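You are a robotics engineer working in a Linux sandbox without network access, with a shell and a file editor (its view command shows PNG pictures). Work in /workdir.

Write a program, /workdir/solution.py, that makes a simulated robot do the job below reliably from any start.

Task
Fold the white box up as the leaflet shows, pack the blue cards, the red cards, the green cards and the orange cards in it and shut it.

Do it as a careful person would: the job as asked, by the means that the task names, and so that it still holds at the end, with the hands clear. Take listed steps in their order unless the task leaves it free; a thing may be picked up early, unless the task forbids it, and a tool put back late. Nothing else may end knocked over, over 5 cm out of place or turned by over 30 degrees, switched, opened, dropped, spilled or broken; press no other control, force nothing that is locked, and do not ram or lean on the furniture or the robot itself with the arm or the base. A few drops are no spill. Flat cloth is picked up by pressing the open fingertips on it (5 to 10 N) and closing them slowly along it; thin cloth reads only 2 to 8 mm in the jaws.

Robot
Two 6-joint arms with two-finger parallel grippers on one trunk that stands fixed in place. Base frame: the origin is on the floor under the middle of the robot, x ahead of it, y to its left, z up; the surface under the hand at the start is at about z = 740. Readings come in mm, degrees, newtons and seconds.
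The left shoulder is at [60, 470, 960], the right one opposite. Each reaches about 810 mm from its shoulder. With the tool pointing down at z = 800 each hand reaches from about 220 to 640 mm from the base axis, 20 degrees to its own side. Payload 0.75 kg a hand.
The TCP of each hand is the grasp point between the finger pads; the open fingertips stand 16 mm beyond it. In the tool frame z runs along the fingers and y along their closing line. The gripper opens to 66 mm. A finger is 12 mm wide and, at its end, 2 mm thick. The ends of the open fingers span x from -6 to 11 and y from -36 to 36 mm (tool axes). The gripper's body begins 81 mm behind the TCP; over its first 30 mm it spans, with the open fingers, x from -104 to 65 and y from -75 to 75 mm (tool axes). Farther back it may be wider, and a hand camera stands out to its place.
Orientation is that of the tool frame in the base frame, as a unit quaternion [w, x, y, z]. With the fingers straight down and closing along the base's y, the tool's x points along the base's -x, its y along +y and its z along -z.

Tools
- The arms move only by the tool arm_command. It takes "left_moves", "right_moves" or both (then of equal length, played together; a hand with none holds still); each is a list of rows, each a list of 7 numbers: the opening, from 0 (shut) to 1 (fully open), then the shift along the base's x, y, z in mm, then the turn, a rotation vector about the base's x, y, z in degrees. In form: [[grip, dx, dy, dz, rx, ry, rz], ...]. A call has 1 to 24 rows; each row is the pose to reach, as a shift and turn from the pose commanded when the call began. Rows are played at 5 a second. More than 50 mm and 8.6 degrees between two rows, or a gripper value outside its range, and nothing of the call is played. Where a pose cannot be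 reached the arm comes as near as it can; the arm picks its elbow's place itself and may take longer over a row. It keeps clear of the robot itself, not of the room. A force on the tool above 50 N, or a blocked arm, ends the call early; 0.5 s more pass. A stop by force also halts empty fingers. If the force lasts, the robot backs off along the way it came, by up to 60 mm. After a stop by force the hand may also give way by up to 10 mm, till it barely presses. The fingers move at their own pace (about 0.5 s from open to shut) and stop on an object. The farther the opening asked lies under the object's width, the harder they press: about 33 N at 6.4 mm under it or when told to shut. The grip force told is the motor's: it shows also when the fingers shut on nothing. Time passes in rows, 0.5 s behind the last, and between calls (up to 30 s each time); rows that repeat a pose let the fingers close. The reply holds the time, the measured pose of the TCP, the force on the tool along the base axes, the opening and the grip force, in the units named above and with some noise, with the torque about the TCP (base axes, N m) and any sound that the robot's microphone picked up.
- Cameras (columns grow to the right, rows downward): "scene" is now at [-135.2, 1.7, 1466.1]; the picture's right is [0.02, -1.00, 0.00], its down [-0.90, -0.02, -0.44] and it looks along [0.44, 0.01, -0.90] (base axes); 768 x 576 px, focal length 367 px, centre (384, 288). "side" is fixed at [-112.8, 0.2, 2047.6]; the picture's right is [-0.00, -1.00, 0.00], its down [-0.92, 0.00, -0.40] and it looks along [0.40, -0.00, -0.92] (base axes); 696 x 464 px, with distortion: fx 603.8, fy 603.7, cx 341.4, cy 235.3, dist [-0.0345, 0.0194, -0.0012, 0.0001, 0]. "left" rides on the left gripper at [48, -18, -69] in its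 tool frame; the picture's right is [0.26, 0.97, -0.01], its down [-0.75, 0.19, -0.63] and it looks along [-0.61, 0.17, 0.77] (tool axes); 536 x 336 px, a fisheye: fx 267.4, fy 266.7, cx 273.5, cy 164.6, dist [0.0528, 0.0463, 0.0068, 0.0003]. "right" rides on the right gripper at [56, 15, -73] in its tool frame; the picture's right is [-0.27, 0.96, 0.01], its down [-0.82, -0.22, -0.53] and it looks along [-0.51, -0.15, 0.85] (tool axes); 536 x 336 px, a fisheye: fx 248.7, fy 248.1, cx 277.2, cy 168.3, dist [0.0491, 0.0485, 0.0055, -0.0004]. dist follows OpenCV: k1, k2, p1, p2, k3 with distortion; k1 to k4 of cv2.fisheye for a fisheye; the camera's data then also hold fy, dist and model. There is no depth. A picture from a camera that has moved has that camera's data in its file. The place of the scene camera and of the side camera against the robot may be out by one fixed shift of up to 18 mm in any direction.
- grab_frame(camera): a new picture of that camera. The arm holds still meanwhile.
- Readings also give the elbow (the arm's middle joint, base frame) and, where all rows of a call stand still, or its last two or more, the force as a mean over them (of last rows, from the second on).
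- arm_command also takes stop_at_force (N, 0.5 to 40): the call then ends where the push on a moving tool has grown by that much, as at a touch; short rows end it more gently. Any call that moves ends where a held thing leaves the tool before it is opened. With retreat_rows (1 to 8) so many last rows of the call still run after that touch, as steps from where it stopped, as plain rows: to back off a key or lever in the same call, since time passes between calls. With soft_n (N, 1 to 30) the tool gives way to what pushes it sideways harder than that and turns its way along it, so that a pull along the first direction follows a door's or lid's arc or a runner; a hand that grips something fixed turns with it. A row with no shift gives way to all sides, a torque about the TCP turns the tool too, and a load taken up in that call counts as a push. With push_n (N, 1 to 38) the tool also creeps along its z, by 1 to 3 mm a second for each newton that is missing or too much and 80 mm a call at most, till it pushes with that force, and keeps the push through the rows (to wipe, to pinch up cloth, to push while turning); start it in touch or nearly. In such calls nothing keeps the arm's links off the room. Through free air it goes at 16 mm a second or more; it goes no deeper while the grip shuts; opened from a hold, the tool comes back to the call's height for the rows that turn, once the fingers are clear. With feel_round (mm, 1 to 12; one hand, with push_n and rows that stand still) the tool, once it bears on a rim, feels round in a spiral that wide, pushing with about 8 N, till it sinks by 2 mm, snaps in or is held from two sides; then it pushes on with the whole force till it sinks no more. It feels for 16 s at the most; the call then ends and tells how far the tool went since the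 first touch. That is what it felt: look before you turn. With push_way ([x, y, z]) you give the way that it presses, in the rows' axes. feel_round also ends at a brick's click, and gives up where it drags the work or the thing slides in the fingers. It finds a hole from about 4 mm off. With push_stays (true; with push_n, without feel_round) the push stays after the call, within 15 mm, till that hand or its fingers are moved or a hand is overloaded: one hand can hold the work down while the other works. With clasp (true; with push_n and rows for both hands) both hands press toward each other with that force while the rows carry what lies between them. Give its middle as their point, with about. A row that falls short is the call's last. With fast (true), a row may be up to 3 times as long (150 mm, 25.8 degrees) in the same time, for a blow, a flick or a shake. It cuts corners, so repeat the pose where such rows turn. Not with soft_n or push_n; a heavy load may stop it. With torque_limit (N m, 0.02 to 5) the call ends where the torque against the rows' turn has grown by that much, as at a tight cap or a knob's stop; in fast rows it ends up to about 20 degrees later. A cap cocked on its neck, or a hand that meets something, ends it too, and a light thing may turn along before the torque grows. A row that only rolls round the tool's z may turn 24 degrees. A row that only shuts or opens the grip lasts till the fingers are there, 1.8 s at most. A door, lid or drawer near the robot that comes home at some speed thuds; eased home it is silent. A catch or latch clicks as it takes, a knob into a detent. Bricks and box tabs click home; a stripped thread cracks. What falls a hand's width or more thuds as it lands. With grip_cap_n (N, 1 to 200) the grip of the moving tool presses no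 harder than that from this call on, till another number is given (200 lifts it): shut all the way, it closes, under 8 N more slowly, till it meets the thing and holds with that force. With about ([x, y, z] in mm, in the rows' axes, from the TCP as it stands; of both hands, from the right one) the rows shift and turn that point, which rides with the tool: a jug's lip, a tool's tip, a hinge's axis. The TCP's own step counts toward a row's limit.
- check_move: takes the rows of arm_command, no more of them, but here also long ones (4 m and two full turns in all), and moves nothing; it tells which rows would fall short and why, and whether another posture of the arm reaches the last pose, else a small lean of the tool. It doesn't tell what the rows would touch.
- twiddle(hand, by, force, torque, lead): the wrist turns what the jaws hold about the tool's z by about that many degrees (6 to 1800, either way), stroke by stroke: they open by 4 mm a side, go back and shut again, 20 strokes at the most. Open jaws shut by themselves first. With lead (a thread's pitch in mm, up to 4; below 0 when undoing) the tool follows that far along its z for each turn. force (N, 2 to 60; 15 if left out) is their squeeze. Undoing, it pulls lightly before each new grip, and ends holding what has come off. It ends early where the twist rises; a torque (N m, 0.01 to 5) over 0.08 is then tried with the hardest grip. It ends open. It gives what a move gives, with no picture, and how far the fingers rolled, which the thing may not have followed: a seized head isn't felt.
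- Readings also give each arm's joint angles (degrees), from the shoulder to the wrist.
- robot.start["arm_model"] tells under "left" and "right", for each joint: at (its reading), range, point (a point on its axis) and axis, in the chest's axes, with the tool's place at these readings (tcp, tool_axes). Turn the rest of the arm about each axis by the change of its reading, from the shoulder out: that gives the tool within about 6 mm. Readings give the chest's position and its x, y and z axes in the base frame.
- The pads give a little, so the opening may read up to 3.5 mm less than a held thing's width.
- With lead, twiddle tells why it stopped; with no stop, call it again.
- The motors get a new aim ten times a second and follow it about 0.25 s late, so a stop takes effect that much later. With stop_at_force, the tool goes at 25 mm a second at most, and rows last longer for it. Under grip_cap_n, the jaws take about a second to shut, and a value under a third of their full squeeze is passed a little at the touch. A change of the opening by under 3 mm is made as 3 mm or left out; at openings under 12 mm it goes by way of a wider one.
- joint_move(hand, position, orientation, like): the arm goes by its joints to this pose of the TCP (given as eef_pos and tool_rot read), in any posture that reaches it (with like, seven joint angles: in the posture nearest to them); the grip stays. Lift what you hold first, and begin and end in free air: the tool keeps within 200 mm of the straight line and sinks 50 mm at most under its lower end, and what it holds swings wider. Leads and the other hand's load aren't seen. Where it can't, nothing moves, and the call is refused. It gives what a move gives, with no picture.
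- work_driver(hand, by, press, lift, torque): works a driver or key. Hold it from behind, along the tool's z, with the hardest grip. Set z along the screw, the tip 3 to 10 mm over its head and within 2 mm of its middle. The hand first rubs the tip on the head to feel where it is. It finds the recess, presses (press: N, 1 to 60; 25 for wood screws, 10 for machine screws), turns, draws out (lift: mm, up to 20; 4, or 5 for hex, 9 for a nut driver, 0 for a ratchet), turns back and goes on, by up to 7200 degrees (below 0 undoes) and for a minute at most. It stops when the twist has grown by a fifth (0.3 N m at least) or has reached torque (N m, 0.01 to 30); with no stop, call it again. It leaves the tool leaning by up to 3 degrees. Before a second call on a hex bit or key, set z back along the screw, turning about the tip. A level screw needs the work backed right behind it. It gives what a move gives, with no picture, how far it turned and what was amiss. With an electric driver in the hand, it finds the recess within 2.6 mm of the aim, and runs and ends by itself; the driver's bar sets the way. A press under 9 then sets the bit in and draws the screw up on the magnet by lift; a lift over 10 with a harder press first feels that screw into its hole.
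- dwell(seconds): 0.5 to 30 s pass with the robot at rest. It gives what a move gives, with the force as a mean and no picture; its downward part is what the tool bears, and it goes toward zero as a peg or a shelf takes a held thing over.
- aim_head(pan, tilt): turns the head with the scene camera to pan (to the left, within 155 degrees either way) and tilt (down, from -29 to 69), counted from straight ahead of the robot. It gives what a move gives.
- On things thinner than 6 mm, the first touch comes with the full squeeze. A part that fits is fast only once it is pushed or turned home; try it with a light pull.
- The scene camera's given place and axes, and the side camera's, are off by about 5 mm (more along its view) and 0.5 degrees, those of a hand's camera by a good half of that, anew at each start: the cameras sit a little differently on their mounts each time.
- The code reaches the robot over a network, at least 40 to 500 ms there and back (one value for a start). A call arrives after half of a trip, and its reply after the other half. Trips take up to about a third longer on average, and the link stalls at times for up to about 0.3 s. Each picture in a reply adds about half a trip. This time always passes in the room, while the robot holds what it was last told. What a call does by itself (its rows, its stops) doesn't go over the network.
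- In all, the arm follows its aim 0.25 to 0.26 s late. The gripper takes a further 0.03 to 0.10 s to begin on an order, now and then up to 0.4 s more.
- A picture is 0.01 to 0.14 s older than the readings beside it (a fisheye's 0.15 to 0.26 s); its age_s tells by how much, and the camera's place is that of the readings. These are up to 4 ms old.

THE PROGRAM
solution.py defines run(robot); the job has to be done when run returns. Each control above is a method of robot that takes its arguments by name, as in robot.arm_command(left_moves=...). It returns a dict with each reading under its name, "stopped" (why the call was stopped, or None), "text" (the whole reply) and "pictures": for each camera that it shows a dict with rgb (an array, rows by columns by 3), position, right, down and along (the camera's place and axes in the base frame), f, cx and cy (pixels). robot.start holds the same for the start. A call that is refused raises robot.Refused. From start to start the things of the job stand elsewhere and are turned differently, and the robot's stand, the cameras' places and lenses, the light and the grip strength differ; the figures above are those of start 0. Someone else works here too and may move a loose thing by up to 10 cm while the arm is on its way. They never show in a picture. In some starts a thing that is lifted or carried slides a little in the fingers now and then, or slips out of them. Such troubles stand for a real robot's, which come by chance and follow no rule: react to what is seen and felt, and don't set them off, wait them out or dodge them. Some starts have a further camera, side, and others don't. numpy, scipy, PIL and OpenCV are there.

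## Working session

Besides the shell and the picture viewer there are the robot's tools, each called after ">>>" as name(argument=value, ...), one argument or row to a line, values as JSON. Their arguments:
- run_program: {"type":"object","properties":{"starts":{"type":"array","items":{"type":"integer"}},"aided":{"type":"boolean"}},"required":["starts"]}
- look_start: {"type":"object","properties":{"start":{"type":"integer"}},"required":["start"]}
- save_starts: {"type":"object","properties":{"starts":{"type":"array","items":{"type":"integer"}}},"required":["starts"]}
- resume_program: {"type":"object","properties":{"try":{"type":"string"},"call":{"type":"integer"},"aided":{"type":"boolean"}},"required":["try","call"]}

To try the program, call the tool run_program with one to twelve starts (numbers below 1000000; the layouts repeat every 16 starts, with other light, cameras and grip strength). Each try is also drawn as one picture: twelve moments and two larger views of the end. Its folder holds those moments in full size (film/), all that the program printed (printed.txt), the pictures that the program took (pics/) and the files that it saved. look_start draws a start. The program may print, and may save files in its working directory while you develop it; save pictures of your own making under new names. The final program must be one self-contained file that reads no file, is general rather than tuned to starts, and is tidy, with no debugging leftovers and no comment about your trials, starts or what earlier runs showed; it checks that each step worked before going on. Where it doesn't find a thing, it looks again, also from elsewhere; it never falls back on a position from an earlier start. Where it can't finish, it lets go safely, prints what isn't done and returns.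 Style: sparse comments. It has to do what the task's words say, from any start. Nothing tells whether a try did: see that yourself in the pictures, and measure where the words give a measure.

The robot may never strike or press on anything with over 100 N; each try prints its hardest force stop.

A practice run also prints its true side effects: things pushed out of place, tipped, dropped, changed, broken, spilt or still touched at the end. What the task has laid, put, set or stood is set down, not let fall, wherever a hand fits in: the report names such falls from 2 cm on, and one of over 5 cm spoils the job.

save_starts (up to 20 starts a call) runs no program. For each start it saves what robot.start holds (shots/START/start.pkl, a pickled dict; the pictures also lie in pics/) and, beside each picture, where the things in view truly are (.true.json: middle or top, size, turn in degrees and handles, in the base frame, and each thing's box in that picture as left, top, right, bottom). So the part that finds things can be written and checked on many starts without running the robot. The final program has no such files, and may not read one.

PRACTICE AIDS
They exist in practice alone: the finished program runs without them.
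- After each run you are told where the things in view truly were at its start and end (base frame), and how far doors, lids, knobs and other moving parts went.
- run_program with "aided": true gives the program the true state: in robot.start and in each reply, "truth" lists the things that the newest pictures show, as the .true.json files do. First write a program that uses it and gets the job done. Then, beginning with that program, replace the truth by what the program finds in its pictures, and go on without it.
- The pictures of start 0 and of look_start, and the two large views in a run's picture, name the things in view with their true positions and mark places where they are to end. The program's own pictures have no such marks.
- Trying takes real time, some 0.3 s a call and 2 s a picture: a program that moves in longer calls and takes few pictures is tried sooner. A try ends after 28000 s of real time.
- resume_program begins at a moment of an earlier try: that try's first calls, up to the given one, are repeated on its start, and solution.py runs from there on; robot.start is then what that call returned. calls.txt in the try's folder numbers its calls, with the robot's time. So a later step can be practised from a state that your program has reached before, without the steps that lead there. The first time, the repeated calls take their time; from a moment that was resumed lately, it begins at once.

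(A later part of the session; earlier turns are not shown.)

```bash
cd /workdir && cat src/d_job*
```

```text
# --------------------------------------------------------- the work bench

class Bench:
    """Keeps track of the box and the packs, and moves the hands about them."""

    def __init__(self, robot):
        self.rig = Rig(robot)
        self.box = self.lid_arm = self.front_arm = self.table_edge = None
        self.packs, self.packed = {}, {}

    def move(self, paths, step=25, rest=0):
        self.rig.move(paths, step, rest)

    def aim(self, *args, **options):
        return Aim.at(self.box.pose, *args, **options)

    def spot(self, name, angle, out, along=0, depth=-BOARD / 2, **others):
        """In the box frame: a point of a panel, the panel's outward direction and its normal."""
        pose = Box(np.eye(4), self.box.angles).bent({**others, name: angle}).frames()[name]
        point, outward, axis = crease(name)
        return (apply(pose, point + out * outward + along * abs(axis) + depth * UP),
                pose[:3, :3] @ outward, pose[:3, 2])

    def tip(self, arm, finger=0):
        side = finger * np.sign(np.linalg.det(self.box.pose))
        return apply(inv(self.box.pose) @ arm.pose, TIP + [0, side * arm.gap / 2, 0])

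    def raised(self, aim, height):
        return aim.moved(UP * max(0, self.box.pose[2, 3] + height + TIP[2] - aim.pose[2, 3]))

    def rise(self, arm, height=85):
        return [arm.aim.moved(), self.raised(arm.aim, height)]

    def way(self, arm, aim, height=85):
        return [*self.rise(arm, height), self.raised(aim, height), aim]

    def push(self, arm, force):
        return arm.aim.moved(force=self.box.pose[:3, :3] @ force)

    def work_against(self, holder, arm, aims, step, rest=0):
        """Moves one hand while the holding hand counters its sideways push on the box."""
        def counter(aim):
            force = -1.3 * aim.force * [1, 1, 0]
            twist = np.cross(apply(aim.pose, TIP) - apply(pose, TIP), force)[2]
            return Aim(pose, holder.aim.gap, force + holder.aim.force * UP, twist)

        pose, rows = holder.aim.pose, arm.rows(aims, step)
        self.move({arm: rows, holder: [*map(counter, rows)]}, rest=rest)

    def park(self, *arms):
        self.move({arm: [Aim.at(np.eye(4), (250, 400 * arm.side, 960), (0, 0, 0), OPEN)]
                   for arm in arms or self.rig.arms.values()}, step=30)

    def post(self, arm, out=1):
        """Where a hand waits at its end of the box, looking along it."""
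        s = 1 if arm is self.lid_arm else -1
        return self.aim((0, 87 + 213 * s + (60 * s - 20) * out, 160), (0, 0, -90 * s), OPEN)

    def withdraw(self, *arms, height=100):
        for arm in arms:
            if norm(difference(self.post(arm).pose, arm.aim.pose)) > 20:
                self.move({arm: [*self.rise(arm, height), self.post(arm)]}, step=30)

    def let_go(self):
        arms = self.rig.arms.values()
        self.move({arm: [arm.aim.moved(gap=min(OPEN, arm.gap + 20) if arm.gap > 1 else 0)]
                   for arm in arms}, rest=3)
        if self.box:
            self.move({arm: self.rise(arm, 130) for arm in arms}, step=15)

    def survey(self):
        self.park()
        for pan in (0, 25, -25):
            self.rig.take(self.rig.robot.aim_head(pan=pan, tilt=52))
            self.box = find_blank(self.rig.view('scene'))
            if self.box:
                break
        if pan:
            self.rig.take(self.rig.robot.aim_head(pan=0, tilt=52))
        expect(self.box, 'the flat box is nowhere to be seen')
        order = HANDS if np.linalg.det(self.box.pose) > 0 else HANDS[::-1]
        self.lid_arm, self.front_arm = (self.rig.arms[hand] for hand in order)
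        DBG('survey', self.box.pose[:3, 3], heading(self.box.pose[:, 0]), TRUTH())

    def calibrate(self):
        """Uses the flat blank as a target to bring the arms and the cameras into one frame."""
        self.survey()
        sights = self.sight(self.front_arm, -1, -70) + self.sight(self.lid_arm, 1, 170)
        view = self.rig.view('scene')
        expect(agreement(view, self.box).mean() > 0.2, 'the box was moved')
        told = inv(self.rig.head_error) @ view.pose
        view.pivot, view.doubt = self.box.pose[:3, 3], (20, 0.6)
        Fit([view], self.box, [1e-3] * 6)
        pose = self.adjust(sights)
        self.rig.head_error = pose @ inv(self.box.pose) @ view.pose @ inv(told)
        self.box, view.pose = Box(pose), self.rig.head_error @ told
        self.table_edge = table_front(view, pose[2, 3])
        KEEP('cal', view=view, box=self.box)
        DBG('table', np.array(self.table_edge) * [100, 1], pose[:3, 3], ERR(self))

    def sight(self, arm, s, v):
        """In several postures: the arm's joint readings, and its tool as seen against the blank."""
        stops = [((-30, v, 110), (-15, 15 * s, 0)),
                 ((60, v, 70), (-15, 30 * s, 45 * s)),
                 ((50, v + 30 * s, 60), (-5, 35 * s, 90 * s)),
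                 ((-90, v, 70), (-10, 20 * s, 90 * s)),
                 ((-70, v + 50 * s, 60), (0, 5 * s, 0)),
                 ((-20, v - 30 * s, 90), (-25, 20 * s, -45 * s)),
                 ((-30, v + 30 * s, 80), (-10, 10 * s, -90 * s))]
        x, y, z = apply(self.box.pose, (0, v, 0))
        mirror = self.lid_arm.side
        over = frame((np.clip(x, 380, 430), y - mirror * v, z), np.diag([1, mirror, 1]))
        error, sights = np.eye(4), []
        for k, (point, stance) in enumerate(stops):
            aim = Aim.at(over, point, stance, OPEN)
            if k and arm.strain(aim) > 45:
                continue
            self.move({arm: [aim]}, step=30, rest=2)
            view = self.rig.picture(arm.hand)
            if k == 0:
                arm.mount = frame(finger_shift(view, arm.reading))
            camera = arm.mount @ inv(arm.reading) @ view.pose
            view.pose = error @ arm.pose @ camera
            view.pivot, view.doubt = arm.pose[:3, 3], (12, 3)
            fit = Fit([view], self.box, [1e-3] * 6, reaches=(40, 30, 16, 8, 5, 3))
            KEEP('sight', view=view, box=self.box, counts=fit.counts, total=fit.total, spread=fit.spread, agree=agreement(view, self.box).mean())
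            if fit.counts[0] > 60 and fit.spread[6:9].max() < 1:
                seen = view.pose @ inv(camera)
                error = frame(difference(seen, arm.pose)[:3])
                sights.append((arm, arm.measured, inv(self.box.pose) @ seen))
        self.park(arm)
        DBG('sights', arm.hand, len(sights), arm.mount[:3, 3])
        expect(len(sights) >= 3, f'the {arm.hand} camera did not find the box')
        return sights

    def adjust(self, sights):
        """Finds the joints' offsets that suit the sights; returns the blank's true pose."""
        centre = self.box.pose[:3, 3]
        prior = np.array([20, 20, 20, 0.3, 0.3, 2] + [0.6, 0.8, 0.8, 2, 2, 2, 0.35, 0.35, 0.35] * 2)
        level = np.r_[0, 0, 0, np.degrees(np.cross(self.box.pose[:3, 2], UP)), np.zeros(18)]

        def misfits(x):
            pose, rows = nudge(x[:6], centre) @ self.box.pose, []
            for arm, q, seen in sights:
                own = x[6:].reshape(2, 9)[HANDS.index(arm.hand)]
                tool = arm.forward(q + own[:6]) @ frame(axes=rot(own[6:]))
                rows.append(difference(pose @ seen, tool) / [1.3, 1.3, 1.3, 0.3, 0.3, 0.3])
            return np.r_[np.ravel(rows), (x - level) / prior]

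        x = least_squares(misfits, level, loss='soft_l1', f_scale=2, x_scale=prior).x
        DBG('adjust', x, misfits(x)[:-24].reshape(-1, 6).std(0))
        for arm, own in zip(self.rig.arms.values(), x[6:].reshape(2, 9)):
            arm.q = arm.q - arm.offset + own[:6]
            arm.offset, arm.mount = own[:6], frame(axes=rot(own[6:])) @ arm.mount
            arm.aim = Aim(arm.forward(arm.q), arm.aim.gap)
        return nudge(x[:6], centre) @ self.box.pose

    def locate(self, shapes=()):
        """Finds the box again in the head camera's picture; returns that picture."""
        def fitted(box):
            return Fit([view], box, (10, 10, 0.01, 0.01, 0.01, 3)).box

        view = self.rig.view('scene')
        box = fitted(self.box)
        if agreement(view, box).mean() < 0.3 or norm(difference(box.pose, self.box.pose)) > 10:
            for guess in map(self.box.bent, ({}, *shapes[::1 + len(shapes) // 9])):
                box = max(box, fitted(guess), fitted(search(view, guess, range(-45, 46, 3))),
                          key=lambda b: agreement(view, b).sum())
        self.box = box
        return view

    def confirm(self):
        """With a hand about to touch the box: is it still where it was?"""
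        known = self.box
        view = self.locate()
        change = difference(self.box.pose, known.pose)
        KEEP('confirm', view=view, box=self.box, known=known)
        expect(norm(change[:2]) < 7 and abs(change[5]) < 3, 'the box was moved')
        self.box = known

    def look(self, *choices):
        """Measures the box and its creases; each choice lists the shapes that a part may have."""
        arms = self.front_arm, self.lid_arm
        self.withdraw(*arms)
        views = [self.locate(*choices[:1])]
        self.move({arm: [self.post(arm, 0)] for arm in arms}, step=30, rest=2)
        views += map(self.rig.view, HANDS)
        self.move({arm: [self.post(arm)] for arm in arms}, step=30)
        KEEP('look', views=views, box=self.box, choices=choices)
        doubt = (3, 3, 0.01, 0.01, 0.01, 1)
        self.box = Fit(views, self.box, doubt, reaches=(5, 3, 2)).box
        for shapes in choices:
            self.box = max(map(self.box.bent, shapes), key=lambda box: sum(
                (agreement(view, box) + 0.4).sum() for view in views))
            hinges = {name: 4 for name in shapes[0] if name != 'top'}
            self.box = Fit(views, self.box, doubt, hinges, (5, 3, 2)).box
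        DBG('look', [int(100 * agreement(view, self.box).mean()) for view in views], ERR(self))
        expect(agreement(views[0], self.box).mean() > 0.1, 'the box does not look as it should')

    def hold(self, arm, point, stance, gap=0, force=28, height=BOARD):
        """Pins the box to the table; fingertips set apart also keep it from turning."""
        self.move({arm: self.way(arm, self.aim((*point, 75), stance, gap), 100)}, step=30)
        self.confirm()
        down = self.aim((*point, height), stance, gap)
        self.move({arm: [down.moved(UP * 12), down.moved(UP * 5), down,
                         down.moved(force=-force * UP)]}, step=18)

    def slide_box(self, x, y, spare=0):
        """Brings the box, square to the robot, to a place where both arms can work on it."""
        for _ in range(4):
            pose = self.box.pose
            step = np.r_[x, y * self.lid_arm.side, 0, 0, 0, 0] - np.r_[
                pose[:2, 3], 0, 0, 0, heading(pose[:, 0])]
            if abs(step[0]) < 6 and abs(step[1]) < 12 and abs(step[5]) < 4:
                return
            goal = nudge(step, pose[:3, 3]) @ pose
            if norm(step[:2]) > 25 or spare:
                self.clear_way(goal, spare)
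            if self.box.angles['front'] > 80:
                self.slide_by_wall(self.front_arm, (-30, -78.2, 22), (-15, 0, 0), goal)
            elif self.box.angles['near side'] > 50:
                self.slide_by_wall(self.lid_arm, (-106.5, 15, 16), (0, 22, 90), goal, splay=10)
            else:
                self.slide_by_ends(goal)
            self.box, spare = Box(goal, self.box.angles), 0
            self.look()
        raise Trouble('the box did not slide')

    def slide_by_ends(self, goal):
        """Takes the flat blank along between two fingertips that press on its ends."""
        def ends(arm, s):
            choices = [[Aim.at(pose, (0, 70.7 + 253.8 * s, 0), (-lean, 12 * s, 0), 64, s)
                        for pose in (self.box.pose, goal)] for lean in (0, 8, 16, 24)]
            return min(choices, key=lambda aims: sum(map(arm.strain, aims)))

        hovers, slides = {}, {}
        for arm, s in (self.lid_arm, 1), (self.front_arm, -1):
            (a, b), out = ends(arm, s), s * self.box.pose[:3, 1]
            hovers[arm] = self.way(arm, a.moved(8 * out + 60 * UP), 110)
            slides[arm] = [a.moved(8 * out + 8 * UP), a.moved(7 * out, force=-4 * UP),
                           a.moved(force=-4 * UP), a.moved(force=-4 * UP - 4 * out),
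                           a.moved(force=-4 * UP - 8 * out), a.moved(force=-8 * out),
                           *(a.toward(b, t).moved(7 * UP, force=-8 * out)
                             for t in np.linspace(0, 1, 14)),
                           b.moved(force=-8 * out), b.moved(force=-4 * out), b.moved(8 * out)]
        self.move(hovers, step=30)
        self.confirm()
        self.move(slides, step=15)
        self.move({arm: self.rise(arm, 110) for arm in slides})

    def slide_by_wall(self, arm, point, stance, goal, splay=0):
        def straddle(pose):
            return Aim.at(pose, np.subtract(point, (splay, 0, 0)), stance, 40 + splay)

        self.move({arm: self.way(arm, self.raised(straddle(self.box.pose), 72), 100)}, step=30)
        self.confirm()
        self.move({arm: [straddle(self.box.pose)]}, step=15)
        self.move({arm: [Aim.at(self.box.pose, point, stance, 0)]}, step=4, rest=2)
        expect(0.7 < arm.gap < 13, 'the wall is not between the fingers')
        self.move({arm: [Aim.at(goal, point, stance, 0)]}, step=12)
        self.move({arm: [straddle(goal)]}, step=4, rest=2)
        self.move({arm: self.rise(arm)})

    # ------------------------------------------------------------- packs

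    def find_packs(self):
        wanted = [colour for colour in HUES if colour not in self.packed]
        self.packs = {}
        self.park()
        for pan in (0, 30, -30):
            if pan:
                self.rig.take(self.rig.robot.aim_head(pan=pan, tilt=52))
            view = self.rig.view('scene') if pan else self.locate()
            taken = [pack.place for pack in (*self.packed.values(), *self.packs.values())]
            self.packs.update(spot_packs(view, self.box, wanted, taken))
            KEEP('packs', view=view, box=self.box, packs=self.packs, taken=taken, wanted=wanted)
            wanted = [colour for colour in wanted if colour not in self.packs]
            if not wanted:
                break
        if pan:
            self.rig.take(self.rig.robot.aim_head(pan=0, tilt=52))
        DBG('packs', *[PERR(self, c, p) for c, p in self.packs.items()], *wanted)

    def clear_way(self, goal, spare):
        """Sets aside the packs that lie where the box is to go."""
        known = self.box.pose
        self.find_packs()
        expect(norm(difference(self.box.pose, known)) < 8, 'the box was moved')
        shape = np.vstack(Box(np.eye(4), self.box.angles).corners())
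        if self.box.angles['near side'] <= 50:
            shape = np.vstack([shape, (0, -197, 0), (0, 338, 0)])
        ground = np.vstack([apply(pose, shape)
                            for pose in (known, goal, goal @ frame((0, spare, 0)))])
        for colour in sorted(self.packs, key=lambda c: -abs(self.packs[c].place[1])):
            if overlap(self.packs[colour].footprint(20 if spare else 8), ground):
                self.carry_pack(colour, self.free_place(colour, ground), 30)
                self.park()

    def free_place(self, colour, ground):
        pack = self.packs[colour]
        arm = self.arm_for(pack)
        others = [ground] + [p.footprint() for c, p in self.packs.items() if c != colour]
        places = [(x, y * arm.side, self.box.pose[2, 3])
                  for x in range(290, 581, 10) for y in range(250, 441, 10)
                  if x > np.polyval(self.table_edge, y * arm.side) + 55]
        for place in sorted(places, key=lambda p: norm(p - pack.place)):
            room = Pack(frame(place), pack.scale).footprint(27)
            if not any(overlap(room, other) for other in others):
                return frame(place)
        raise Trouble(f'there is no room to set the {colour} cards aside')

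    def arm_for(self, pack):
        return self.rig.arms['left' if pack.place[1] > 0 else 'right']

    @staticmethod
    def on_pack(pose, lean, gap=OPEN, height=0):
        return Aim.at(pose, (-7 * sin(lean), 0, 5 + height), (lean, 0, 0), gap)

    def plan_grasp(self, arm, start, end):
        """The easiest way to take a pack by its long sides: (cost, start, end, lean)."""
        def ways(pose):
            both = (pose, pose @ frame(axes=rot(UP * 180)))
            return [p for p in both if abs(heading(p[:, 0])) < 150]

        return min(((abs(lean) + sum(arm.strain(self.on_pack(p, lean)) for p in (a, b)), a, b, lean)
                    for a in ways(start) for b in ways(end) for lean in range(-20, 36, 5)),
                   key=lambda plan: plan[0])

    def inspect(self, arm, colour):
        """Measures a pack with the camera of the hand that hovers over it."""
        view, pack = self.rig.view(arm.hand), self.packs[colour]
        KEEP('inspect', view=view, pack=pack, colour=colour, box=self.box)
        yaw = heading(pack.pose[:, 0])
        pack = fit_pack(view, pack.place, yaw + np.arange(-90, 90, 5), 24, 2, (0.93, 1, 1.07), 0.01)
        score = pack.score
        pack = fit_pack(view, pack.place, heading(pack.pose[:, 0]) + np.arange(-4, 5), 5, 1)
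        DBG('inspect', round(score * 100), PERR(self, colour, pack))
        expect(score > 1.15, f'the {colour} cards were moved')
        change = difference(pack.pose, self.packs[colour].pose)
        self.packs[colour] = pack
        return norm(change[:2]) < 12 and abs(change[5]) < 15

    def draw_near(self, arm, colour):
        """Draws a far pack toward the shoulder with a fingertip."""
        pack = self.packs[colour]
        home = heading(arm.points[1] - pack.place)
        others = [np.vstack(self.box.corners())] + [
            p.footprint() for c, p in self.packs.items() if c != colour]

        def blocked(shift):
            swept = np.vstack([pack.footprint(), pack.footprint(18) + shift])
            return any(overlap(swept, other) for other in others)

        def touch(place):
            lean = np.interp(norm((arm.points[1] - place)[:2]), (540, 720), (0, 47))
            return Aim.at(frame(place), UP * pack.size[2],
                          (lean * cos(home), lean * sin(home), wrap(home + 180)), 0)

        shift = min((rot(UP * (home + turn)) @ [length, 0, 0]
                     for length in (80, 50) for turn in (0, 25, -25, 50, -50)), key=blocked)
        hover = touch(pack.place).moved(UP * 45, gap=OPEN)
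        self.move({arm: self.way(arm, hover, 110)}, step=30, rest=2)
        self.inspect(arm, colour)
        pack = self.packs[colour]
        a, b = touch(pack.place), touch(pack.place + shift)
        self.move({arm: [a.moved(UP * 20), a.moved(UP * 6), a, a.moved(force=-7 * UP),
                         b.moved(force=2 * unit(shift) - 7 * UP), b, b.moved(UP * 40)]}, step=8)
        self.packs[colour] = Pack(frame(shift) @ pack.pose, pack.scale)

    def take_pack(self, arm, colour, goal):
        for _ in range(6):
            cost, start, end, lean = self.plan_grasp(arm, self.packs[colour].pose, goal)
            DBG('grasp', colour, cost, heading(start[:, 0]), heading(end[:, 0]), lean)
            if max(arm.strain(self.on_pack(pose, lean)) for pose in (start, end)) > 50:
                self.draw_near(arm, colour)
                continue
            hover = self.on_pack(start @ frame((-25 - lean, 0, 0)), lean, height=55)
            self.move({arm: self.way(arm, hover, 70)}, step=30, rest=2)
            if self.inspect(arm, colour):
                break
        else:
            raise Trouble(f'the {colour} cards are out of reach')
        pack = self.packs[colour]
        turn = wrap(heading(pack.pose[:, 0]) - heading(start[:, 0]), 180)
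        grasp = self.on_pack(frame(pack.place, start[:3, :3] @ rot(UP * turn)), lean)
        self.move({arm: [grasp.moved(UP * 45), grasp.moved(UP * 22)]}, step=12)
        self.rig.settle(arm)
        self.move({arm: [grasp]}, step=6)
        SHOW(self, 'down', arm)
        expect(arm.pose[2, 3] < grasp.pose[2, 3] + 7, f'a finger landed on the {colour} cards')
        self.move({arm: [grasp.moved(gap=0)]}, rest=3)
        SHOW(self, 'shut', arm)
        expect(44 < arm.gap < 64, f'the {colour} cards are not between the fingers')
        return end, lean

    def carry_pack(self, colour, goal, height):
        """Takes a pack and sets it down at a goal, coming to it at that height over the table."""
        def check():
            expect(arm.gap > width - 4, f'the {colour} cards slipped out of the fingers')

        arm = self.arm_for(self.packs[colour])
        end, lean = self.take_pack(arm, colour, goal)
        width, down = arm.gap, self.on_pack(end, lean, 0)
        start, over = self.raised(arm.aim, height + 5), self.raised(down, height + 5)
        self.move({arm: [start]}, step=12)
        check()
        step = (over.numbers() - start.numbers()) * [1, 1, 1, 0, 0, 1]
        self.move({arm: [Aim(nudge(step * t, start.pose[:3, 3]) @ start.pose, 0)
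                         for t in np.linspace(0.2, 1, 5)]}, step=20)
        check()
        self.rig.settle(arm)
        self.move({arm: [down, down.moved(force=-3 * UP)]}, step=8)
        SHOW(self, 'set', arm)
        check()
        self.move({arm: [down.moved(gap=min(OPEN, width + 8))]}, rest=3)
        self.move({arm: self.rise(arm)}, step=15)
        arm.trim = np.zeros(6)
        self.packs[colour] = Pack(end, (width + 1.2) / PACK[1])
```

```bash
cd /workdir && cat src/e_steps*
```

```text
# ----------------------------------------------------------------- the job

class Job(Bench):
    # panel: (width, angle to fold to, least angle at rest, place along the crease,
    #         stance of the folding hand, point and stance of the holding hand)
    FLAPS = {
        'far side': (49.2, 140, 55, -55, (6, -24, 90), (-45, -35), (-15, 30, 30)),
        'near side': (49.2, 140, 55, 50, (-6, -20, 90), (66, 66), (0, 32, 30)),
        'far wing': (41.9, 178, 75, 18, (6, 28, -90), (-45, 205), (-15, -30, -30)),
        'near wing': (41.9, 178, 75, 8, (-6, 20, -90), (78, 198), (0, -34, 0)),
        'flap': (41.0, 126, 42, 0, (0, 10, 0), (0, 150), (-5, -30, 0)),
    }
    # ear: (stance of the folding hand, point and stance of the holding hand)
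    EARS = {
        'near front ear': ((2, -15, 90), (-58, 50), (0, 22, 90)),
        'near back ear': ((2, 35, -90), (-56, -28), (0, -12, -90)),
        'far front ear': ((0, -25, 90), (60, 50), (0, 30, 90)),
        'far back ear': ((-12, 38, -90), (60, -25), (0, -18, -90)),
    }

    def steps(self):
        """Each step: what it is, how it is done, how it is checked, and what these two take."""
        def folds(action, names):
            return [(f'folding the {name}', action, self.is_folded, name) for name in names]

        return [('finding the box', self.calibrate, None),
                ('laying the box ready', self.lay_ready, None, -75, 30),
                *folds(self.fold_flap, ('far side', 'near side')),
                *folds(self.fold_ear, self.EARS),
                ('raising the front wall', self.raise_front, self.is_raised),
                ('locking the inner wall', self.lock_front, self.is_locked),
                *folds(self.fold_flap, ('far wing', 'near wing', 'flap')),
                *((f'packing the {colour} cards', self.pack, self.is_packed, colour)
                  for colour in HUES),
                ('lifting the back wall', self.raise_back, self.is_back_raised),
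                ('shutting the lid', self.shut, self.is_shut)]

    def insist(self, what, action, check, *args, tries=5):
        def attempt(call, *args):
            try:
                return call(*args) in (None, True)
            except Trouble as trouble:
                print(f'{what}: {trouble}')
                DBG('TROUBLE', what, trouble, TRUTH())
                if call != self.let_go:
                    attempt(self.let_go)
                return False

        for _ in range(tries):
            smooth = attempt(action, *args)
            if attempt(check, *args) if check else smooth:
                CKPT(self, what)
                return
            DBG('AGAIN', what)
        raise Unfinished(what)

    def lay_ready(self, y=-75, spare=0):
        edge = np.polyval(self.table_edge, (y + 25) * self.lid_arm.side)
        self.slide_box(np.clip(edge + 108, 415, 426), y, spare)

    def is_folded(self, name):
        shapes = [{name: angle} for angle in range(0, 125, 4)]
        if name in self.FLAPS:
            self.look(shapes)
            return self.box.angles[name] > self.FLAPS[name][2]
        self.look(shapes, [{PANELS[name][0]: angle} for angle in range(58, 83, 4)])
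        return self.box.angles[name] > 70

    # --------------------------------------------- sides, wings and lid flap

    def pry(self, arm, holder, stance, edge, height, squeeze=22):
        """Lifts a panel off the table by its cut edge; edge(h) is that edge at height h."""
        def at(point, force=(0, 0, 0)):
            return self.aim(point, stance, 64, finger, force)

        start, out, _ = edge(0)
        finger = np.sign(attitude(*stance)[:, 1] @ out)
        self.move({arm: self.way(arm, at(start + 7 * out + 10 * UP))})
        self.move({arm: [at(start + 6 * out, -4 * UP), at(start, -6 * UP - 4 * out),
                         at(start, -6 * UP - squeeze * out)],
                   holder: [holder.aim] * 5 + [self.push(holder, (squeeze - 8) * out - 30 * UP)]},
                  step=4)
        SHOW(self, 'in', arm, finger)
        first, risen, lift = self.tip(arm, finger), 0, 2
        for k in range(14):
            point, along, across = edge(max(0, risen) + 6.5)
            self.move({arm: [at(point, lift * across - squeeze * along)]}, step=3)
            tip = self.tip(arm, finger)
            before, risen = risen, tip[2] - max(-1, first[2])
            if risen > height or (first - tip) @ out > 18:
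                break
            if k == 0 or risen < before + 3:
                lift = min(13, lift + 1.8)
        SHOW(self, 'pried %d %.0f' % (k, lift), arm, finger)
        point, along, _ = edge(height)
        lower = edge(height / 2)[0]
        self.move({arm: [at(point, -3 * along), at(lower + 2 * out), at(lower + 12 * out),
                         at(start + 7 * out, -3 * UP)],
                   holder: [self.push(holder, -28 * UP)]}, step=8)
        self.locate()
        DBG('located', ERR(self))

    def fold_flap(self, name):
        def edge(height):
            return self.spot(name, np.degrees(np.arcsin(min(1, height / width))), width, place)

        def arc(angle, force):
            point, along, across = self.spot(name, angle, width - 13 * (angle >= 80), place)
            return self.aim(point - 10 * UP * (angle < 80), stance,
                            np.interp(angle, (50, 135), (64, 24)), finger,
                            force * (across * min(1, angle / 100 + 0.2) - along * (angle < 50)))

        width, most, _, place, stance, *held = self.FLAPS[name]
        arm, holder = [self.front_arm, self.lid_arm][::1 if 'side' in name else -1]
        if name in ('near wing', 'flap'):
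            self.slide_box(402, -170)
        else:
            self.lay_ready(-75 if 'side' in name else -125)
        start, out, _ = edge(0)
        finger = np.sign(attitude(*stance)[:, 1] @ out)
        self.hold(holder, *held)
        if self.box.angles[name] < 9:
            self.pry(arm, holder, stance, edge, width * sin(28), 26 if name == 'flap' else 22)
        else:
            self.move({arm: self.way(arm, self.aim(start + 7 * out + 3 * UP, stance, 64, finger))})
        self.move({arm: [self.aim(start, stance, 64, finger, -3 * UP - 7 * out),
                         *(arc(a, 5) for a in np.linspace(15, most, 9))]}, step=6)
        SHOW(self, 'folded', arm, finger)
        self.move({arm: [arc(a, 0) for a in np.linspace(most, most / 2 - 12, 6)]}, step=10)
        self.box.angles[name] = most / 2
        self.withdraw(arm, holder)

    # ------------------------------------------------------------------ ears

    def fold_ear(self, name):
        """Sweeps an ear round and pinches it flat on its side, so that it springs back square."""
        def at(angle, depth, gap, side, force=0):
            point, _, across = self.spot(name, angle, 33, 4 * s, depth, **{PANELS[name][0]: side})
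            return self.aim((*point[:2], 31), stance, gap, finger, force * across * [1, 1, 0])

        stance, *held = self.EARS[name]
        arm, holder = [self.front_arm, self.lid_arm][::1 if 'front' in name else -1]
        s = ENDS[name.split()[0]]
        finger = -s * np.sign(attitude(*stance)[0, 1])
        self.lay_ready()
        self.hold(holder, *held, gap=60, force=30)
        self.move({arm: self.way(arm, at(0, -28, 5, 66))})
        self.move({arm: [at(0, -12, 5, 83, 1), at(15, -12, 5, 83, 3), at(40, -12, 20, 83, 2)]}, 8)
        self.move({arm: [at(60, -10, 40, 80, 1.5), at(90, -9, 60, 72, 1.5)]}, step=8)
        self.move({arm: [at(115, -8, 58, 72, 1), at(140, -5, 40, 80)]}, step=8)
        self.move({arm: [at(160, -2, 26, 80), at(172, -1.5, 4, 81)]}, step=5, rest=3)
        SHOW(self, 'pinch', arm, finger)
        self.move({arm: [at(160, -2, 26, 80), at(140, -5, 45, 80), at(115, -8, 58, 72),
                         at(90, -9, 60, 68), at(70, -10, 60, 66)]}, step=8)
        self.box.angles[name] = 90
        self.withdraw(arm, holder)

    # ------------------------------------------------------------ front wall

    FRONTS = [{'front': front, 'top': top, 'inner': inner}
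              for front in (0, 8, 16, 24, 30, 36, 42, 48, 56, 66, 78, 90)
              for top, inner in ((0, 0), (16, 2), (32, 4), (45, 4), (58, 4), (70, 4), (82, 4),
                                 (10, 82), (55, 56), (82, 56), (84, 96))]

    def on_side(self, u, gap, height=3, finger=0, force=0):
        return self.aim((u, 25, height), (0, 22, 90), gap, finger, -force * UP)

    def take_side(self):
        """Pinches the near side upright and pins the box to the table by it."""
        arm, side = self.lid_arm, self.on_side
        self.move({arm: self.way(arm, side(-116, 52, 78), 100)}, step=30)
        self.confirm()
        self.move({arm: [side(-116, 52, 6)]})
        self.move({arm: [side(-98, 44, 3, -1, 6), side(-104, 8, 3, -1, 6), side(-106, 0, force=6),
                         side(-106, 0, force=28)]}, step=4, rest=1)
        SHOW(self, 'side', arm)
        expect(arm.gap > 0.7, 'the near side is not between the fingers')
        slack, self.box.angles['near side'] = self.box.angles['near side'], 90
        self.locate()
        DBG('located', ERR(self))
        self.box.angles['near side'] = slack

    def free_side(self):
        arm, side = self.lid_arm, self.on_side
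        self.move({arm: [side(-106, 0)]}, rest=1)
        self.move({arm: [side(-106, 14, 5)]}, rest=1)
        self.move({arm: [side(-106, 14, 17), side(-114, 48, 23)]}, step=6, rest=1)
        self.withdraw(arm)

    def raise_front(self):
        """Stands the front wall up and creases the inner wall so that it stays bent over."""
        def push(front, top=0, force=3):
            reach = np.interp(front, (45, 80), (52, 44))
            point, along, across = self.spot('top', top, reach, front=front)
            return self.aim(point + [0, 3.5, -9], (0, np.interp(front, (50, 90), (-22, -5)), 0), 64,
                            -1, force * across - 4 * along * (front < 45))

        arm, holder = self.front_arm, self.lid_arm
        self.lay_ready(-125)
        self.take_side()
        self.move({arm: self.way(arm, self.aim((0, -194, 12), (0, -22, 0), 64, -1))})
        self.move({holder: [self.on_side(-106, 0), self.on_side(-106, 0, 25)],
                   arm: [self.aim((0, -192, 0), (0, -22, 0), 64, -1)]}, step=6)
        self.work_against(holder, arm, [push(6, force=0), push(8, force=0)], 4)
        SHOW(self, 'under', arm, -1)
        self.move({holder: [self.on_side(-106, 0), self.on_side(-106, 0, force=28)]}, step=6)
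        self.work_against(holder, arm, [push(a) for a in (15, 22, 30, 38)], 5)
        SHOW(self, 'lifted', arm, -1)
        self.work_against(holder, arm, [push(a, force=2) for a in range(50, 91, 10)], 8)
        for force in (5, 9, 13):
            self.work_against(holder, arm, [push(90, 32, force)], 4, 1)
            SHOW(self, 'broken', arm, -1)
            if self.tip(arm, -1)[1] > -55:
                break
        self.crease_top(arm, holder)
        self.move({arm: self.rise(arm, 115)}, step=15)
        self.free_side()

    def crease_top(self, arm, holder):
        """Takes the inner wall, lays the front wall back by it and presses the two together."""
        def handle(front, lean, gap=0):
            point = self.spot('front', front, 49.3, depth=0)[0]
            return self.aim(point + [0, 30 * sin(lean), 30 * cos(lean)], (0, lean, 0), gap)

        def press(top, lean, gap, force=0):
            point, _, across = self.spot('top', top, 32, front=0)
            return self.aim(point, (0, lean, 0), gap, -1, force * across)

        self.work_against(holder, arm, [handle(72, 15, 40)], 8)
        self.move({arm: [handle(72, 15)]}, rest=3)
        SHOW(self, 'grip', arm)
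        if arm.gap > 0.7:
            self.move({arm: [handle(a, 38 - 0.3 * a) for a in (60, 45, 30, 15, 0)]}, step=7)
            SHOW(self, 'laid', arm)
            self.move({arm: [press(130, 36, 14), press(145, 20, 26, 3), press(160, 5, 28, 6),
                             press(175, 0, 28, 8)]}, step=5, rest=1)
            SHOW(self, 'over', arm, -1)
            self.move({arm: [press(top, 0, 38) for top in (170, 145, 120, 90)]}, step=8)
            self.box.angles.update(front=30, top=82, inner=4)

    def is_raised(self):
        self.look(self.FRONTS)
        return self.box.angles['front'] > 18 and self.box.angles['top'] > 60

    def lock_front(self):
        """Rolls the inner wall over the ears while both sides are kept upright."""
        arm, holder = self.front_arm, self.lid_arm
        self.lay_ready(-125)
        self.take_side()
        self.square_corner(arm, holder)
        if self.roll_in(arm, holder):
            self.press_home(arm)
        self.move({arm: [arm.aim.moved(gap=OPEN)], holder: [self.push(holder, -28 * UP)]}, rest=3)
        self.move({arm: self.rise(arm, 100)}, step=10)
        self.free_side()

    def square_corner(self, arm, holder):
        """One finger stands the far side up, the other the front wall, whose top traps the ears."""
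        def corner(u, angle, inward=0, forward=0):
            _, v, z = self.spot('front', angle, 49.3, depth=0)[0]
            return self.aim((u, v - 7.5, z - 19), (0, 0, -40), 64, -1, (-inward, forward, 0))

        self.move({arm: self.way(arm, self.aim((100, -146, 8), (0, 0, -40), 64, -1), 100)})
        self.work_against(holder, arm, [corner(100, 28), corner(99, 40, 0, 2.5),
                                        corner(98, 52, 0, 3.5), corner(73, 52, 6, 3.5)], 5, 1)
        SHOW(self, 'side', arm, 1)
        self.work_against(holder, arm, [corner(73, 70, 4.5, 8), corner(73, 90, 3, 10)], 5, 1)
        SHOW(self, 'corner', arm, -1)
        self.work_against(holder, arm, [
            corner(73, 90, 0, 8), self.aim((73, -87, 32), (-24, -25, -50), 66, -1, (0, 8, 0)),
            self.aim((71, -83.5, 32), (0, -38, 0), 66, -1, (0, 8, 0))], 6)
        SHOW(self, 'swung', arm, -1)

    def roll_in(self, arm, holder):
        """One finger backs the front wall while the other turns the inner wall down onto it."""
        def roll(v, z, forward, down):
            span = v + 83.5, max(0, z - 31)
            return self.aim((70, v, z), (0, -heading(span), 0), norm(span), 1, (0, forward, -down))

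        self.work_against(holder, arm, [roll(-48, 68, 8, 0), roll(-49.5, 54, 7.5, 2)], 5, 1)
        SHOW(self, 'backed', arm, 1)
        self.work_against(holder, arm, [roll(-49, 44, 7, 7), roll(-51, 36, 5, 9),
                                        roll(-55, 29, 3, 7)], 4, 1)
        SHOW(self, 'rolled', arm, 1)
        if self.tip(arm, 1)[2] > 42 or arm.gap > 42:
            return False
        self.work_against(holder, arm, [self.aim((70, -84, 6), (0, 0, 0), 34, -1, -4 * UP)], 5)
        self.move({arm: [self.aim((70, -84, 6), (0, 0, 0), gap, -1)
                         for gap in np.repeat((28, 22, 16, 10), 3)]})
        self.move({arm: [self.aim((70, -78.2, 6), (0, 0, 0), 0)]}, step=3, rest=2)
        SHOW(self, 'flat', arm)
        return 5 < arm.gap < 11

    def press_home(self, arm):
        """Pinches the double wall and pushes it down till the tabs click into their slots."""
        def wall(height, gap, force=0):
            return self.aim((70, -78.2, height), (0, 0, 0), gap, force=-force * UP)

        self.move({arm: [wall(6, 14)]}, rest=2)
        self.move({arm: [wall(24, 14)]}, step=6)
        self.move({arm: [wall(24, 0)]}, rest=3)
        for force in (15, 24, 30, 35, 39, 43):
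            self.move({arm: [wall(21, 0, force)]}, rest=2)
            SHOW(self, 'push %d' % force, arm)
            if self.rig.clicks >= 2:
                break
        self.move({arm: [wall(22, 0)]})
        self.box.angles.update({'front': 90, 'top': 80, 'inner': 100,
                                'near side': 90, 'far side': 90})

    def is_locked(self):
        self.look(self.FRONTS, *([{f'{end} side': a} for a in range(62, 95, 4)] for end in ENDS))
        if self.box.angles['front'] < 80:
            self.rig.clicks = 0
        return self.rig.clicks > 0

    # --------------------------------------------------------------- packing

    def pack(self, colour):
        """The packs go in two stacks of two."""
        self.slide_box(400, -25)
        self.find_packs()
        expect(colour in self.packs, 'they are nowhere to be seen')
        below = [apply(inv(self.box.pose), pack.place + UP * pack.size[2])
                 for pack in self.packed.values()]
        u = (-40, 40, 40, -40)[len(below)]
        level = max([BOARD] + [top[2] for top in below if top[0] * u > 0])
        goal = frame(apply(self.box.pose, (u, 0, level)), rot(UP * heading(self.box.pose[:, 1])))
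        self.carry_pack(colour, goal, 64)
        self.packed[colour] = self.packs.pop(colour)

    def is_packed(self, colour):
        self.park()
        view = self.locate()
        KEEP('packed', view=view, box=self.box, colour=colour, packed=self.packed)
        pack = self.packed.pop(colour, None)
        if pack and shows_colour(view, self.box, pack, colour):
            self.packed[colour] = pack
            DBG('lies', PERR(self, colour, pack))
        return colour in self.packed

    # ------------------------------------------------------------------- lid

    LIDS = [{'back': back, 'lid': lid, 'flap': 88 if lid > 70 else 60} for back, lid in (
        (0, 0), (12, 0), (24, 0), (36, 0), (48, 0), (12, 20), (30, 20), (48, 20), (48, 35),
        (48, 48), (60, 50), (72, 55), (82, 62), (85, 72), (87, 80), (88, 86), (89, 92))]

    def raise_back(self):
        """Breaks the back wall's crease by lifting the lid by its flap."""
        def by_flap(angle, force=0, gap=0):
            point, _, across = self.spot('back', angle, 202, depth=0)
            lean = 20 - 0.7 * angle
            return self.aim(point + [0, 20 * sin(lean), 20 * cos(lean)], (0, lean, 0), gap,
                            force=force * across)

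        arm, holder = self.lid_arm, self.front_arm
        self.slide_box(400, -25)
        stack = max(pack.place[2] + pack.size[2] for pack in self.packed.values())
        self.hold(holder, (-40, -20), (-10, -30, 0), 0, 22, stack - self.box.pose[2, 3])
        self.move({arm: self.way(arm, by_flap(0, gap=44), 110)})
        self.move({arm: [by_flap(0)]}, rest=2)
        expect(arm.gap > 0.7, 'the flap is not between the fingers')
        self.move({arm: [by_flap(a, 1) for a in range(10, 61, 10)]}, step=12)
        SHOW(self, 'raised', arm)
        self.move({arm: [by_flap(a) for a in (50, 40, 30, 22)]}, step=14)
        self.move({arm: [arm.aim.moved(gap=60)]}, rest=2)
        self.box.angles['back'] = 18
        self.withdraw(arm, holder, height=135)

    def is_back_raised(self):
        self.look(self.LIDS)
        return self.spot('lid', self.box.angles['lid'], 153)[0][2] > 35

    def shut(self):
        """Pushes the lid over and tucks its flap in; the hands take turns at backing the box."""
        def behind(back, lid, force=(0, 0, 0), off=0):
            if back + lid < 89:
                edge = self.spot('lid', lid, 153, back=back)[0]
                return self.aim(edge + [0, off - 4, -22], (0, 40, 0),
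                                np.clip(edge[2] - 80, 0, 64), -1)
            point = self.spot('lid', lid, 55, depth=-3 - off, back=back)[0]
            lean = np.degrees(np.arccos(max(cos(40), (83.5 - point[1]) / 64)))
            return self.aim(point, (0, lean, 0), 64, -1, force)

        def front(v, z, force=(0, 0, 0), lean=45):
            return self.aim((0, v - 3.5, z - 7), (0, -lean, 90), 60, force=force)

        def on_flap(angle, force):
            return front(*self.spot('flap', angle, 28, 0, -3, back=90, lid=64)[0][1:], (0, force, 0))

        arm, helper = self.lid_arm, self.front_arm
        back, lid = self.box.angles['back'], self.box.angles['lid']
        self.move({arm: [behind(back, lid, off=45).moved(70 * UP)],
                   helper: [front(-125, 130), front(-115, 75)]}, step=30)
        self.confirm()
        if lid < 76:
            lid = min(lid, 58)
            self.move({arm: [behind(back, lid, off=45)], helper: [front(-95, 42)]})
            self.move({helper: [front(-84, 42)]}, step=4)
            self.move({arm: [behind(a, lid) for a in (*np.arange(back, 85, 10), 88, 90)]}, step=12)
            SHOW(self, 'upright', arm, -1)
            self.move({arm: [behind(90, a, (0, -2.5 * cos(a), -2.5 * sin(a)))
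                             for a in np.linspace(lid, 64, 7)]}, step=5)
            SHOW(self, 'ajar', arm, 1)
            self.move({helper: [front(-125, 50), front(-120, 100), on_flap(40, 0)]})
            self.move({helper: [on_flap(60 + 8.4 * k, 0.8 * k) for k in range(6)],
                       arm: [behind(90, 64, (0, -1 - 0.6 * k, -2.3)) for k in range(6)]}, rest=2)
            SHOW(self, 'tuck', helper)
            self.move({helper: [front(-67, z, (0, 4, 0)) for z in (84, 78, 72, 67, 64, 64)],
                       arm: [behind(90, a, (0, -4, -3)) for a in (66, 69, 72, 75, 78, 80)]}, rest=1)
            SHOW(self, 'in', arm, 1)
            self.move({helper: [front(-80, 66), front(-95, 72), front(-95, 95)],
                       arm: [behind(90, 80, (0, 0, -3))]})
        self.move({helper: [front(-50, 105, lean=35)]})
        self.move({helper: [front(-50, 72, (0, 0, -2), 35)]}, step=6)
        self.move({arm: [behind(90, 64, off=40)]}, step=10)
        for force in (3, 6, 10, 14):
            self.move({helper: [front(-50, 59, (0, 0, -force), 35)]}, step=3, rest=1)
            SHOW(self, 'shut', helper)
            if self.tip(helper)[2] < 55:
                break
        self.move({helper: [front(-50, z, lean=35) for z in (60, 75, 100)]}, step=6)
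        self.box.angles.update(self.LIDS[-1])

    def is_shut(self):
        self.look(self.LIDS)
        return self.box.angles['back'] + self.box.angles['lid'] > 175


def run(robot):
    job = Job(robot)
    steps = job.steps()
    try:
        while steps:
            job.insist(*steps[0])
            steps.pop(0)
    except Unfinished:
        print('Not done:', ', '.join(step[0] for step in steps))
    try:
        job.park()
    except Trouble as trouble:
        print(f'parking the hands: {trouble}')
```

```bash
cd /workdir && cat src/a_core.py src/c_rig.py
```

```text
"""Fold the white mailer box, pack the four card packs in it and shut it.

Lengths are in mm, angles in degrees, forces in N.  The box frame has u away
from the robot, v toward the lid and z up from the table; it is mirrored where
the lid lies to the right, so that one set of moves serves both ways round.
"""
import re

import cv2
import numpy as np
from scipy.optimize import least_squares
from scipy.spatial.transform import Rotation

HANDS = ('left', 'right')
UP = np.array([0.0, 0.0, 1.0])
TABLE_Z = 740.0
OPEN = 66.0
TIP = np.array([3.2, 0.0, 16.0])
WRIST = np.array([0.0, 0.0, -200.0])
inv = np.linalg.inv
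norm = np.linalg.norm


class Trouble(Exception):
    """An attempt that went wrong."""


class Unfinished(Exception):
    """A step that could not be done."""


def expect(condition, complaint):
    if not condition:
        raise Trouble(complaint)


# ---------------------------------------------------------------- geometry

def sin(a):
    return np.sin(np.radians(a))


def cos(a):
    return np.cos(np.radians(a))


def heading(v):
    return np.degrees(np.arctan2(v[1], v[0]))


def wrap(a, period=360):
    return (a + period / 2) % period - period / 2


def unit(v):
    v = np.asarray(v, float)
    return v / (norm(v, axis=-1, keepdims=True) + 1e-12)


def rot(vector):
    return Rotation.from_rotvec(vector, degrees=True).as_matrix()


def turn_of(matrix):
    return Rotation.from_matrix(matrix).as_rotvec(degrees=True)


def frame(position=(0, 0, 0), axes=np.eye(3)):
    out = np.eye(4)
    out[:3, :3] = axes
    out[:3, 3] = position
    return out


def squared_up(columns):
    u, _, v = np.linalg.svd(np.array(columns, float).T)
    return u @ v


def apply(pose, points):
    return np.asarray(points, float) @ pose[:3, :3].T + pose[:3, 3]


def nudge(twist, pivot):
    axes = rot(twist[3:])
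    return frame(twist[:3] + pivot - axes @ pivot, axes)


def difference(a, b):
    return np.r_[a[:3, 3] - b[:3, 3], turn_of(a[:3, :3] @ b[:3, :3].T)]


def attitude(lean_u, lean_v, spin):
    """Tool axes for a hand leaning that way; at spin 0 its camera is on the -u side."""
    z = -unit([sin(lean_u) / cos(lean_u), sin(lean_v) / cos(lean_v), 1])
    y = unit(np.cross(z, [-cos(spin), -sin(spin), 0]))
    return np.array([np.cross(y, z), y, z]).T


def read_pose(reply, hand):
    w, x, y, z = reply[hand + '_tool_rot']
    return frame(reply[hand + '_eef_pos'], Rotation.from_quat([x, y, z, w]).as_matrix())


class Aim:
    """A tool pose with an opening, and the force and upright torque that the tips exert there."""

    def __init__(self, pose, gap, force=(0, 0, 0), twist=0):
        self.pose, self.gap, self.force, self.twist = pose, gap, np.array(force, float), twist

    @classmethod
    def at(cls, where, point, stance, gap, finger=0, force=(0, 0, 0)):
        """Puts a fingertip (finger: its side on the tool's y) on a point of a frame."""
        axes = attitude(*stance)
        tip = TIP + [0, finger * gap / 2, 0]
        local = frame(point - axes @ tip + UP * 5 * abs(axes[2, 0]), axes)
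        mirror = np.diag([1, np.sign(np.linalg.det(where)), 1, 1])
        return cls(where @ local @ mirror, gap, where[:3, :3] @ force)

    def moved(self, shift=(0, 0, 0), gap=None, force=(0, 0, 0)):
        return Aim(frame(shift) @ self.pose, self.gap if gap is None else gap, force)

    def numbers(self):
        """Place, tilt from straight down and spin about the tool's own axis."""
        z = self.pose[:3, 2]
        tilt = unit(np.cross(z, UP)) * np.degrees(np.arctan2(norm(z[:2]), -z[2]))
        return np.r_[self.pose[:3, 3], tilt[:2], heading(-rot(-tilt) @ self.pose[:3, 0])]

    def toward(self, other, t):
        a, b = (np.r_[aim.numbers(), aim.gap, aim.force, aim.twist] for aim in (self, other))
        n = a + (b - a) * t
        return Aim(frame(n[:3], rot([*n[3:5], 0]) @ attitude(0, 0, n[5])), n[6], n[7:10], n[10])


# -------------------------------------------------------------------- arms

class Arm:
    """Kinematics of one arm, with its sag, friction and softness."""

    JOINTS = [0, 1, 3, 4, 5, 6]
    FRICTION = np.array([0.25, 0.75, 0.43, 0.17, 0.17, 0.33])
    SOFTNESS = np.degrees(1e-3) / np.array([95.0, 265.0, 220.0, 60.0, 75.0, 20.0])

    def __init__(self, start, hand):
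        model = start['arm_model'][hand]
        chest = np.array(start['chest position'])
        self.hand = hand
        self.side = 1 if hand == 'left' else -1
        self.home = np.array(model['at'])[self.JOINTS]
        self.points = np.array(model['point'])[self.JOINTS] + chest
        self.axes = unit(np.array(model['axis'])[self.JOINTS])
        self.limits = np.array(model['range'])[self.JOINTS]
        self.tool = frame(model['tcp'] + chest, squared_up(model['tool_axes']))
        self.offset = np.zeros(6)
        self.mount = np.eye(4)
        self.trim = np.zeros(6)
        self.sense = np.zeros(6)
        self.read(start)
        self.q = self.measured
        self.aim = Aim(self.forward(self.q), self.gap)
        self.command = self.forward(self.q - 0.72 * self.sag(*self.chain(self.q)[:2]))

    def chain(self, q):
        """Tool pose, Jacobian and the joints' places."""
        turns = rot(self.axes * (q - self.home)[:, None])
        axes, points = np.empty((6, 3)), np.empty((6, 3))
        turned, shift = np.eye(3), np.zeros(3)
        for j in range(6):
            axes[j], points[j] = turned @ self.axes[j], turned @ self.points[j] + shift
            turned = turned @ turns[j]
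            shift = points[j] - turned @ self.points[j]
        pose = frame(shift, turned) @ self.tool
        return pose, np.vstack([np.cross(axes, pose[:3, 3] - points).T, axes.T]), points

    def forward(self, q):
        return self.chain(q)[0]

    def inverse(self, pose, q):
        for _ in range(40):
            now, jacobian, _ = self.chain(q)
            error = difference(pose, now)
            if abs(error).max() < 0.01:
                return q
            error[3:] = np.radians(error[3:])
            step = np.degrees(np.linalg.solve(jacobian, error))
            q = q + step * min(1, 20 / abs(step).max())
        return None

    @staticmethod
    def sag(pose, jacobian):
        hand = -np.cross(jacobian[3:].T, pose[:3, 2])[:, 2]
        wrist = (-jacobian[2] - 200 * hand) / 300
        return np.array([0, 0.9 * wrist[1] - 0.3 * wrist[2] + 0.25 * hand[1],
                         0.7 * wrist[2], 0.55 * hand[3], 0.5 * hand[4], 0])

    def read(self, reply):
        self.reading = read_pose(reply, self.hand)
        self.angles = list(reply[self.hand + '_joint angles'])
        rough = np.array(self.angles)[self.JOINTS]
        finer = self.inverse(self.reading, rough)
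        self.measured = rough if finer is None else finer
        self.gap = reply[self.hand + '_finger_gap']

    @property
    def pose(self):
        return self.forward(self.measured + self.offset)

    def span(self, pose):
        return apply(pose, WRIST) - self.points[1]

    def eased(self, pose):
        """The pose, leaned a little toward the shoulder where the arm would be stretched out."""
        axis = np.cross(pose[:3, :3] @ (TIP - WRIST), unit(self.span(pose)))
        lean = np.clip(np.degrees((norm(self.span(pose)) - 573) / norm(axis)), 0, 8)
        return nudge(np.r_[0, 0, 0, unit(axis) * lean], apply(pose, TIP)) @ pose

    def strain(self, aim):
        """Zero for an easy pose; grows toward the ends of the reach and of the joints."""
        reach = norm(self.span(aim.pose))
        q = self.inverse(aim.pose, self.home) if reach < 590 else None
        if q is None:
            return 1000.0
        room = min(np.delete(q - self.limits[:, 0], 2).min(), (self.limits[:, 1] - q).min())
        return 3 * (max(0, reach - 560) + max(0, 25 - room) + max(0, 30 - q[4]))

    def rows(self, aims, step):
        """The way through these aims, cut into short rows."""
        rows, last = [], self.aim
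        for aim in aims:
            change = aim.numbers() - last.numbers()
            count = 1 + int(max(norm(change[:3]) / step, norm(change[3:]) / 6.5,
                                norm(aim.force - last.force) / 8))
            rows += [last.toward(aim, (k + 1) / count) for k in range(count)]
            last = aim
        return rows

    def order(self, aim):
        """The pose to command next so that the tool truly follows the aim."""
        q = self.inverse(self.eased(aim.pose), self.q)
        expect(q is not None, f'a place is out of reach of the {self.hand} arm')
        self.sense = np.clip(self.sense + (q - self.q) / 0.2, -1, 1)
        self.q, self.aim = q, aim
        pose, jacobian, _ = self.chain(q)
        load = np.r_[aim.force, np.cross(pose[:3, :3] @ TIP, aim.force) + aim.twist * UP]
        return self.forward(q - self.offset - self.sag(pose, jacobian) + self.trim
                            + self.FRICTION * self.sense + self.SOFTNESS * (load @ jacobian))


# --------------------------------------------------------------- the robot

class Rig:
    """Moves both arms and takes pictures, in one calibrated frame."""

    def __init__(self, robot):
        self.robot = robot
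        self.arms = {hand: Arm(robot.start, hand) for hand in HANDS}
        self.head_error = np.eye(4)
        self.clicks = 0

    def take(self, reply):
        self.clicks += reply['text'].count('click')
        for arm in self.arms.values():
            arm.read(reply)
        return reply

    def move(self, paths, step=25.0, rest=0):
        """Plays lists of aims for one arm or both."""
        rows = {arm: arm.rows(aims, step) for arm, aims in paths.items()}
        length = max(map(len, rows.values())) + rest
        rows = {arm: aims + aims[-1:] * (length - len(aims)) for arm, aims in rows.items()}
        done = 0
        while done < length:
            stop = self.play({arm: aims[done:done + 24] for arm, aims in rows.items()})
            if not stop:
                done += 24
                continue
            row = re.search(r'row (\d+)', stop)
            done = min(length, done + (max(1, int(row[1])) if row else 1))
            aims = {arm: rows[arm][done - 1] if arm in rows else arm.aim
                    for arm in self.arms.values()}
            self.regain()
            expect('left the tool' in stop, stop)
            self.move({arm: [aim] for arm, aim in aims.items()}, step)

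    def play(self, rows):
        """One call; returns why it ended early, if it did."""
        moves = {}
        poses = {arm: [arm.order(aim) for aim in aims] for arm, aims in rows.items()}
        for arm, aims in rows.items():
            moves[arm.hand + '_moves'] = [
                [float(np.clip(aim.gap / OPEN, 0, 1)), *difference(pose, arm.command).tolist()]
                for aim, pose in zip(aims, poses[arm])]
        try:
            reply = self.take(self.robot.arm_command(**moves))
        except self.robot.Refused as refusal:
            return f'refused: {refusal}'
        for arm in rows:
            arm.command = poses[arm][-1]
        short = re.search(r'.*out of reach.*', reply['text'])
        return reply['stopped'] or short and short[0]

    def regain(self):
        """After a stop, gives both arms a known command again, where they stand."""
        for arm in self.arms.values():
            arm.q = arm.measured + arm.offset
            arm.command = arm.order(Aim(arm.pose, arm.aim.gap))
            x, y, z, w = Rotation.from_matrix(arm.command[:3, :3]).as_quat().tolist()
            try:
                self.take(self.robot.joint_move(
                    hand=arm.hand, position=arm.command[:3, 3].tolist(),
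                    orientation=[w, x, y, z], like=arm.angles))
            except self.robot.Refused:
                arm.command = arm.reading

    def settle(self, arm, tolerance=1.0):
        """In free air, trims the command till the tool is on its aim."""
        for _ in range(3):
            if norm(difference(arm.pose, arm.aim.pose)[:3]) < tolerance:
                return
            error = arm.q - arm.measured - arm.offset
            arm.trim = np.clip(arm.trim + 0.7 * error, -1.5, 1.5)
            arm.sense = np.clip(arm.sense + error / 0.15, -1, 1)
            self.move({arm: [arm.aim]})

    def picture(self, camera):
        return View(self.robot.grab_frame(camera=camera)['pictures'][camera])

    def view(self, camera):
        view = self.picture(camera)
        if camera in HANDS:
            arm = self.arms[camera]
            view.pose = arm.pose @ arm.mount @ inv(arm.reading) @ view.pose
            view.pivot, view.doubt = arm.pose[:3, 3], (1.5, 0.4)
        else:
            view.pose = self.head_error @ view.pose
        return view
```

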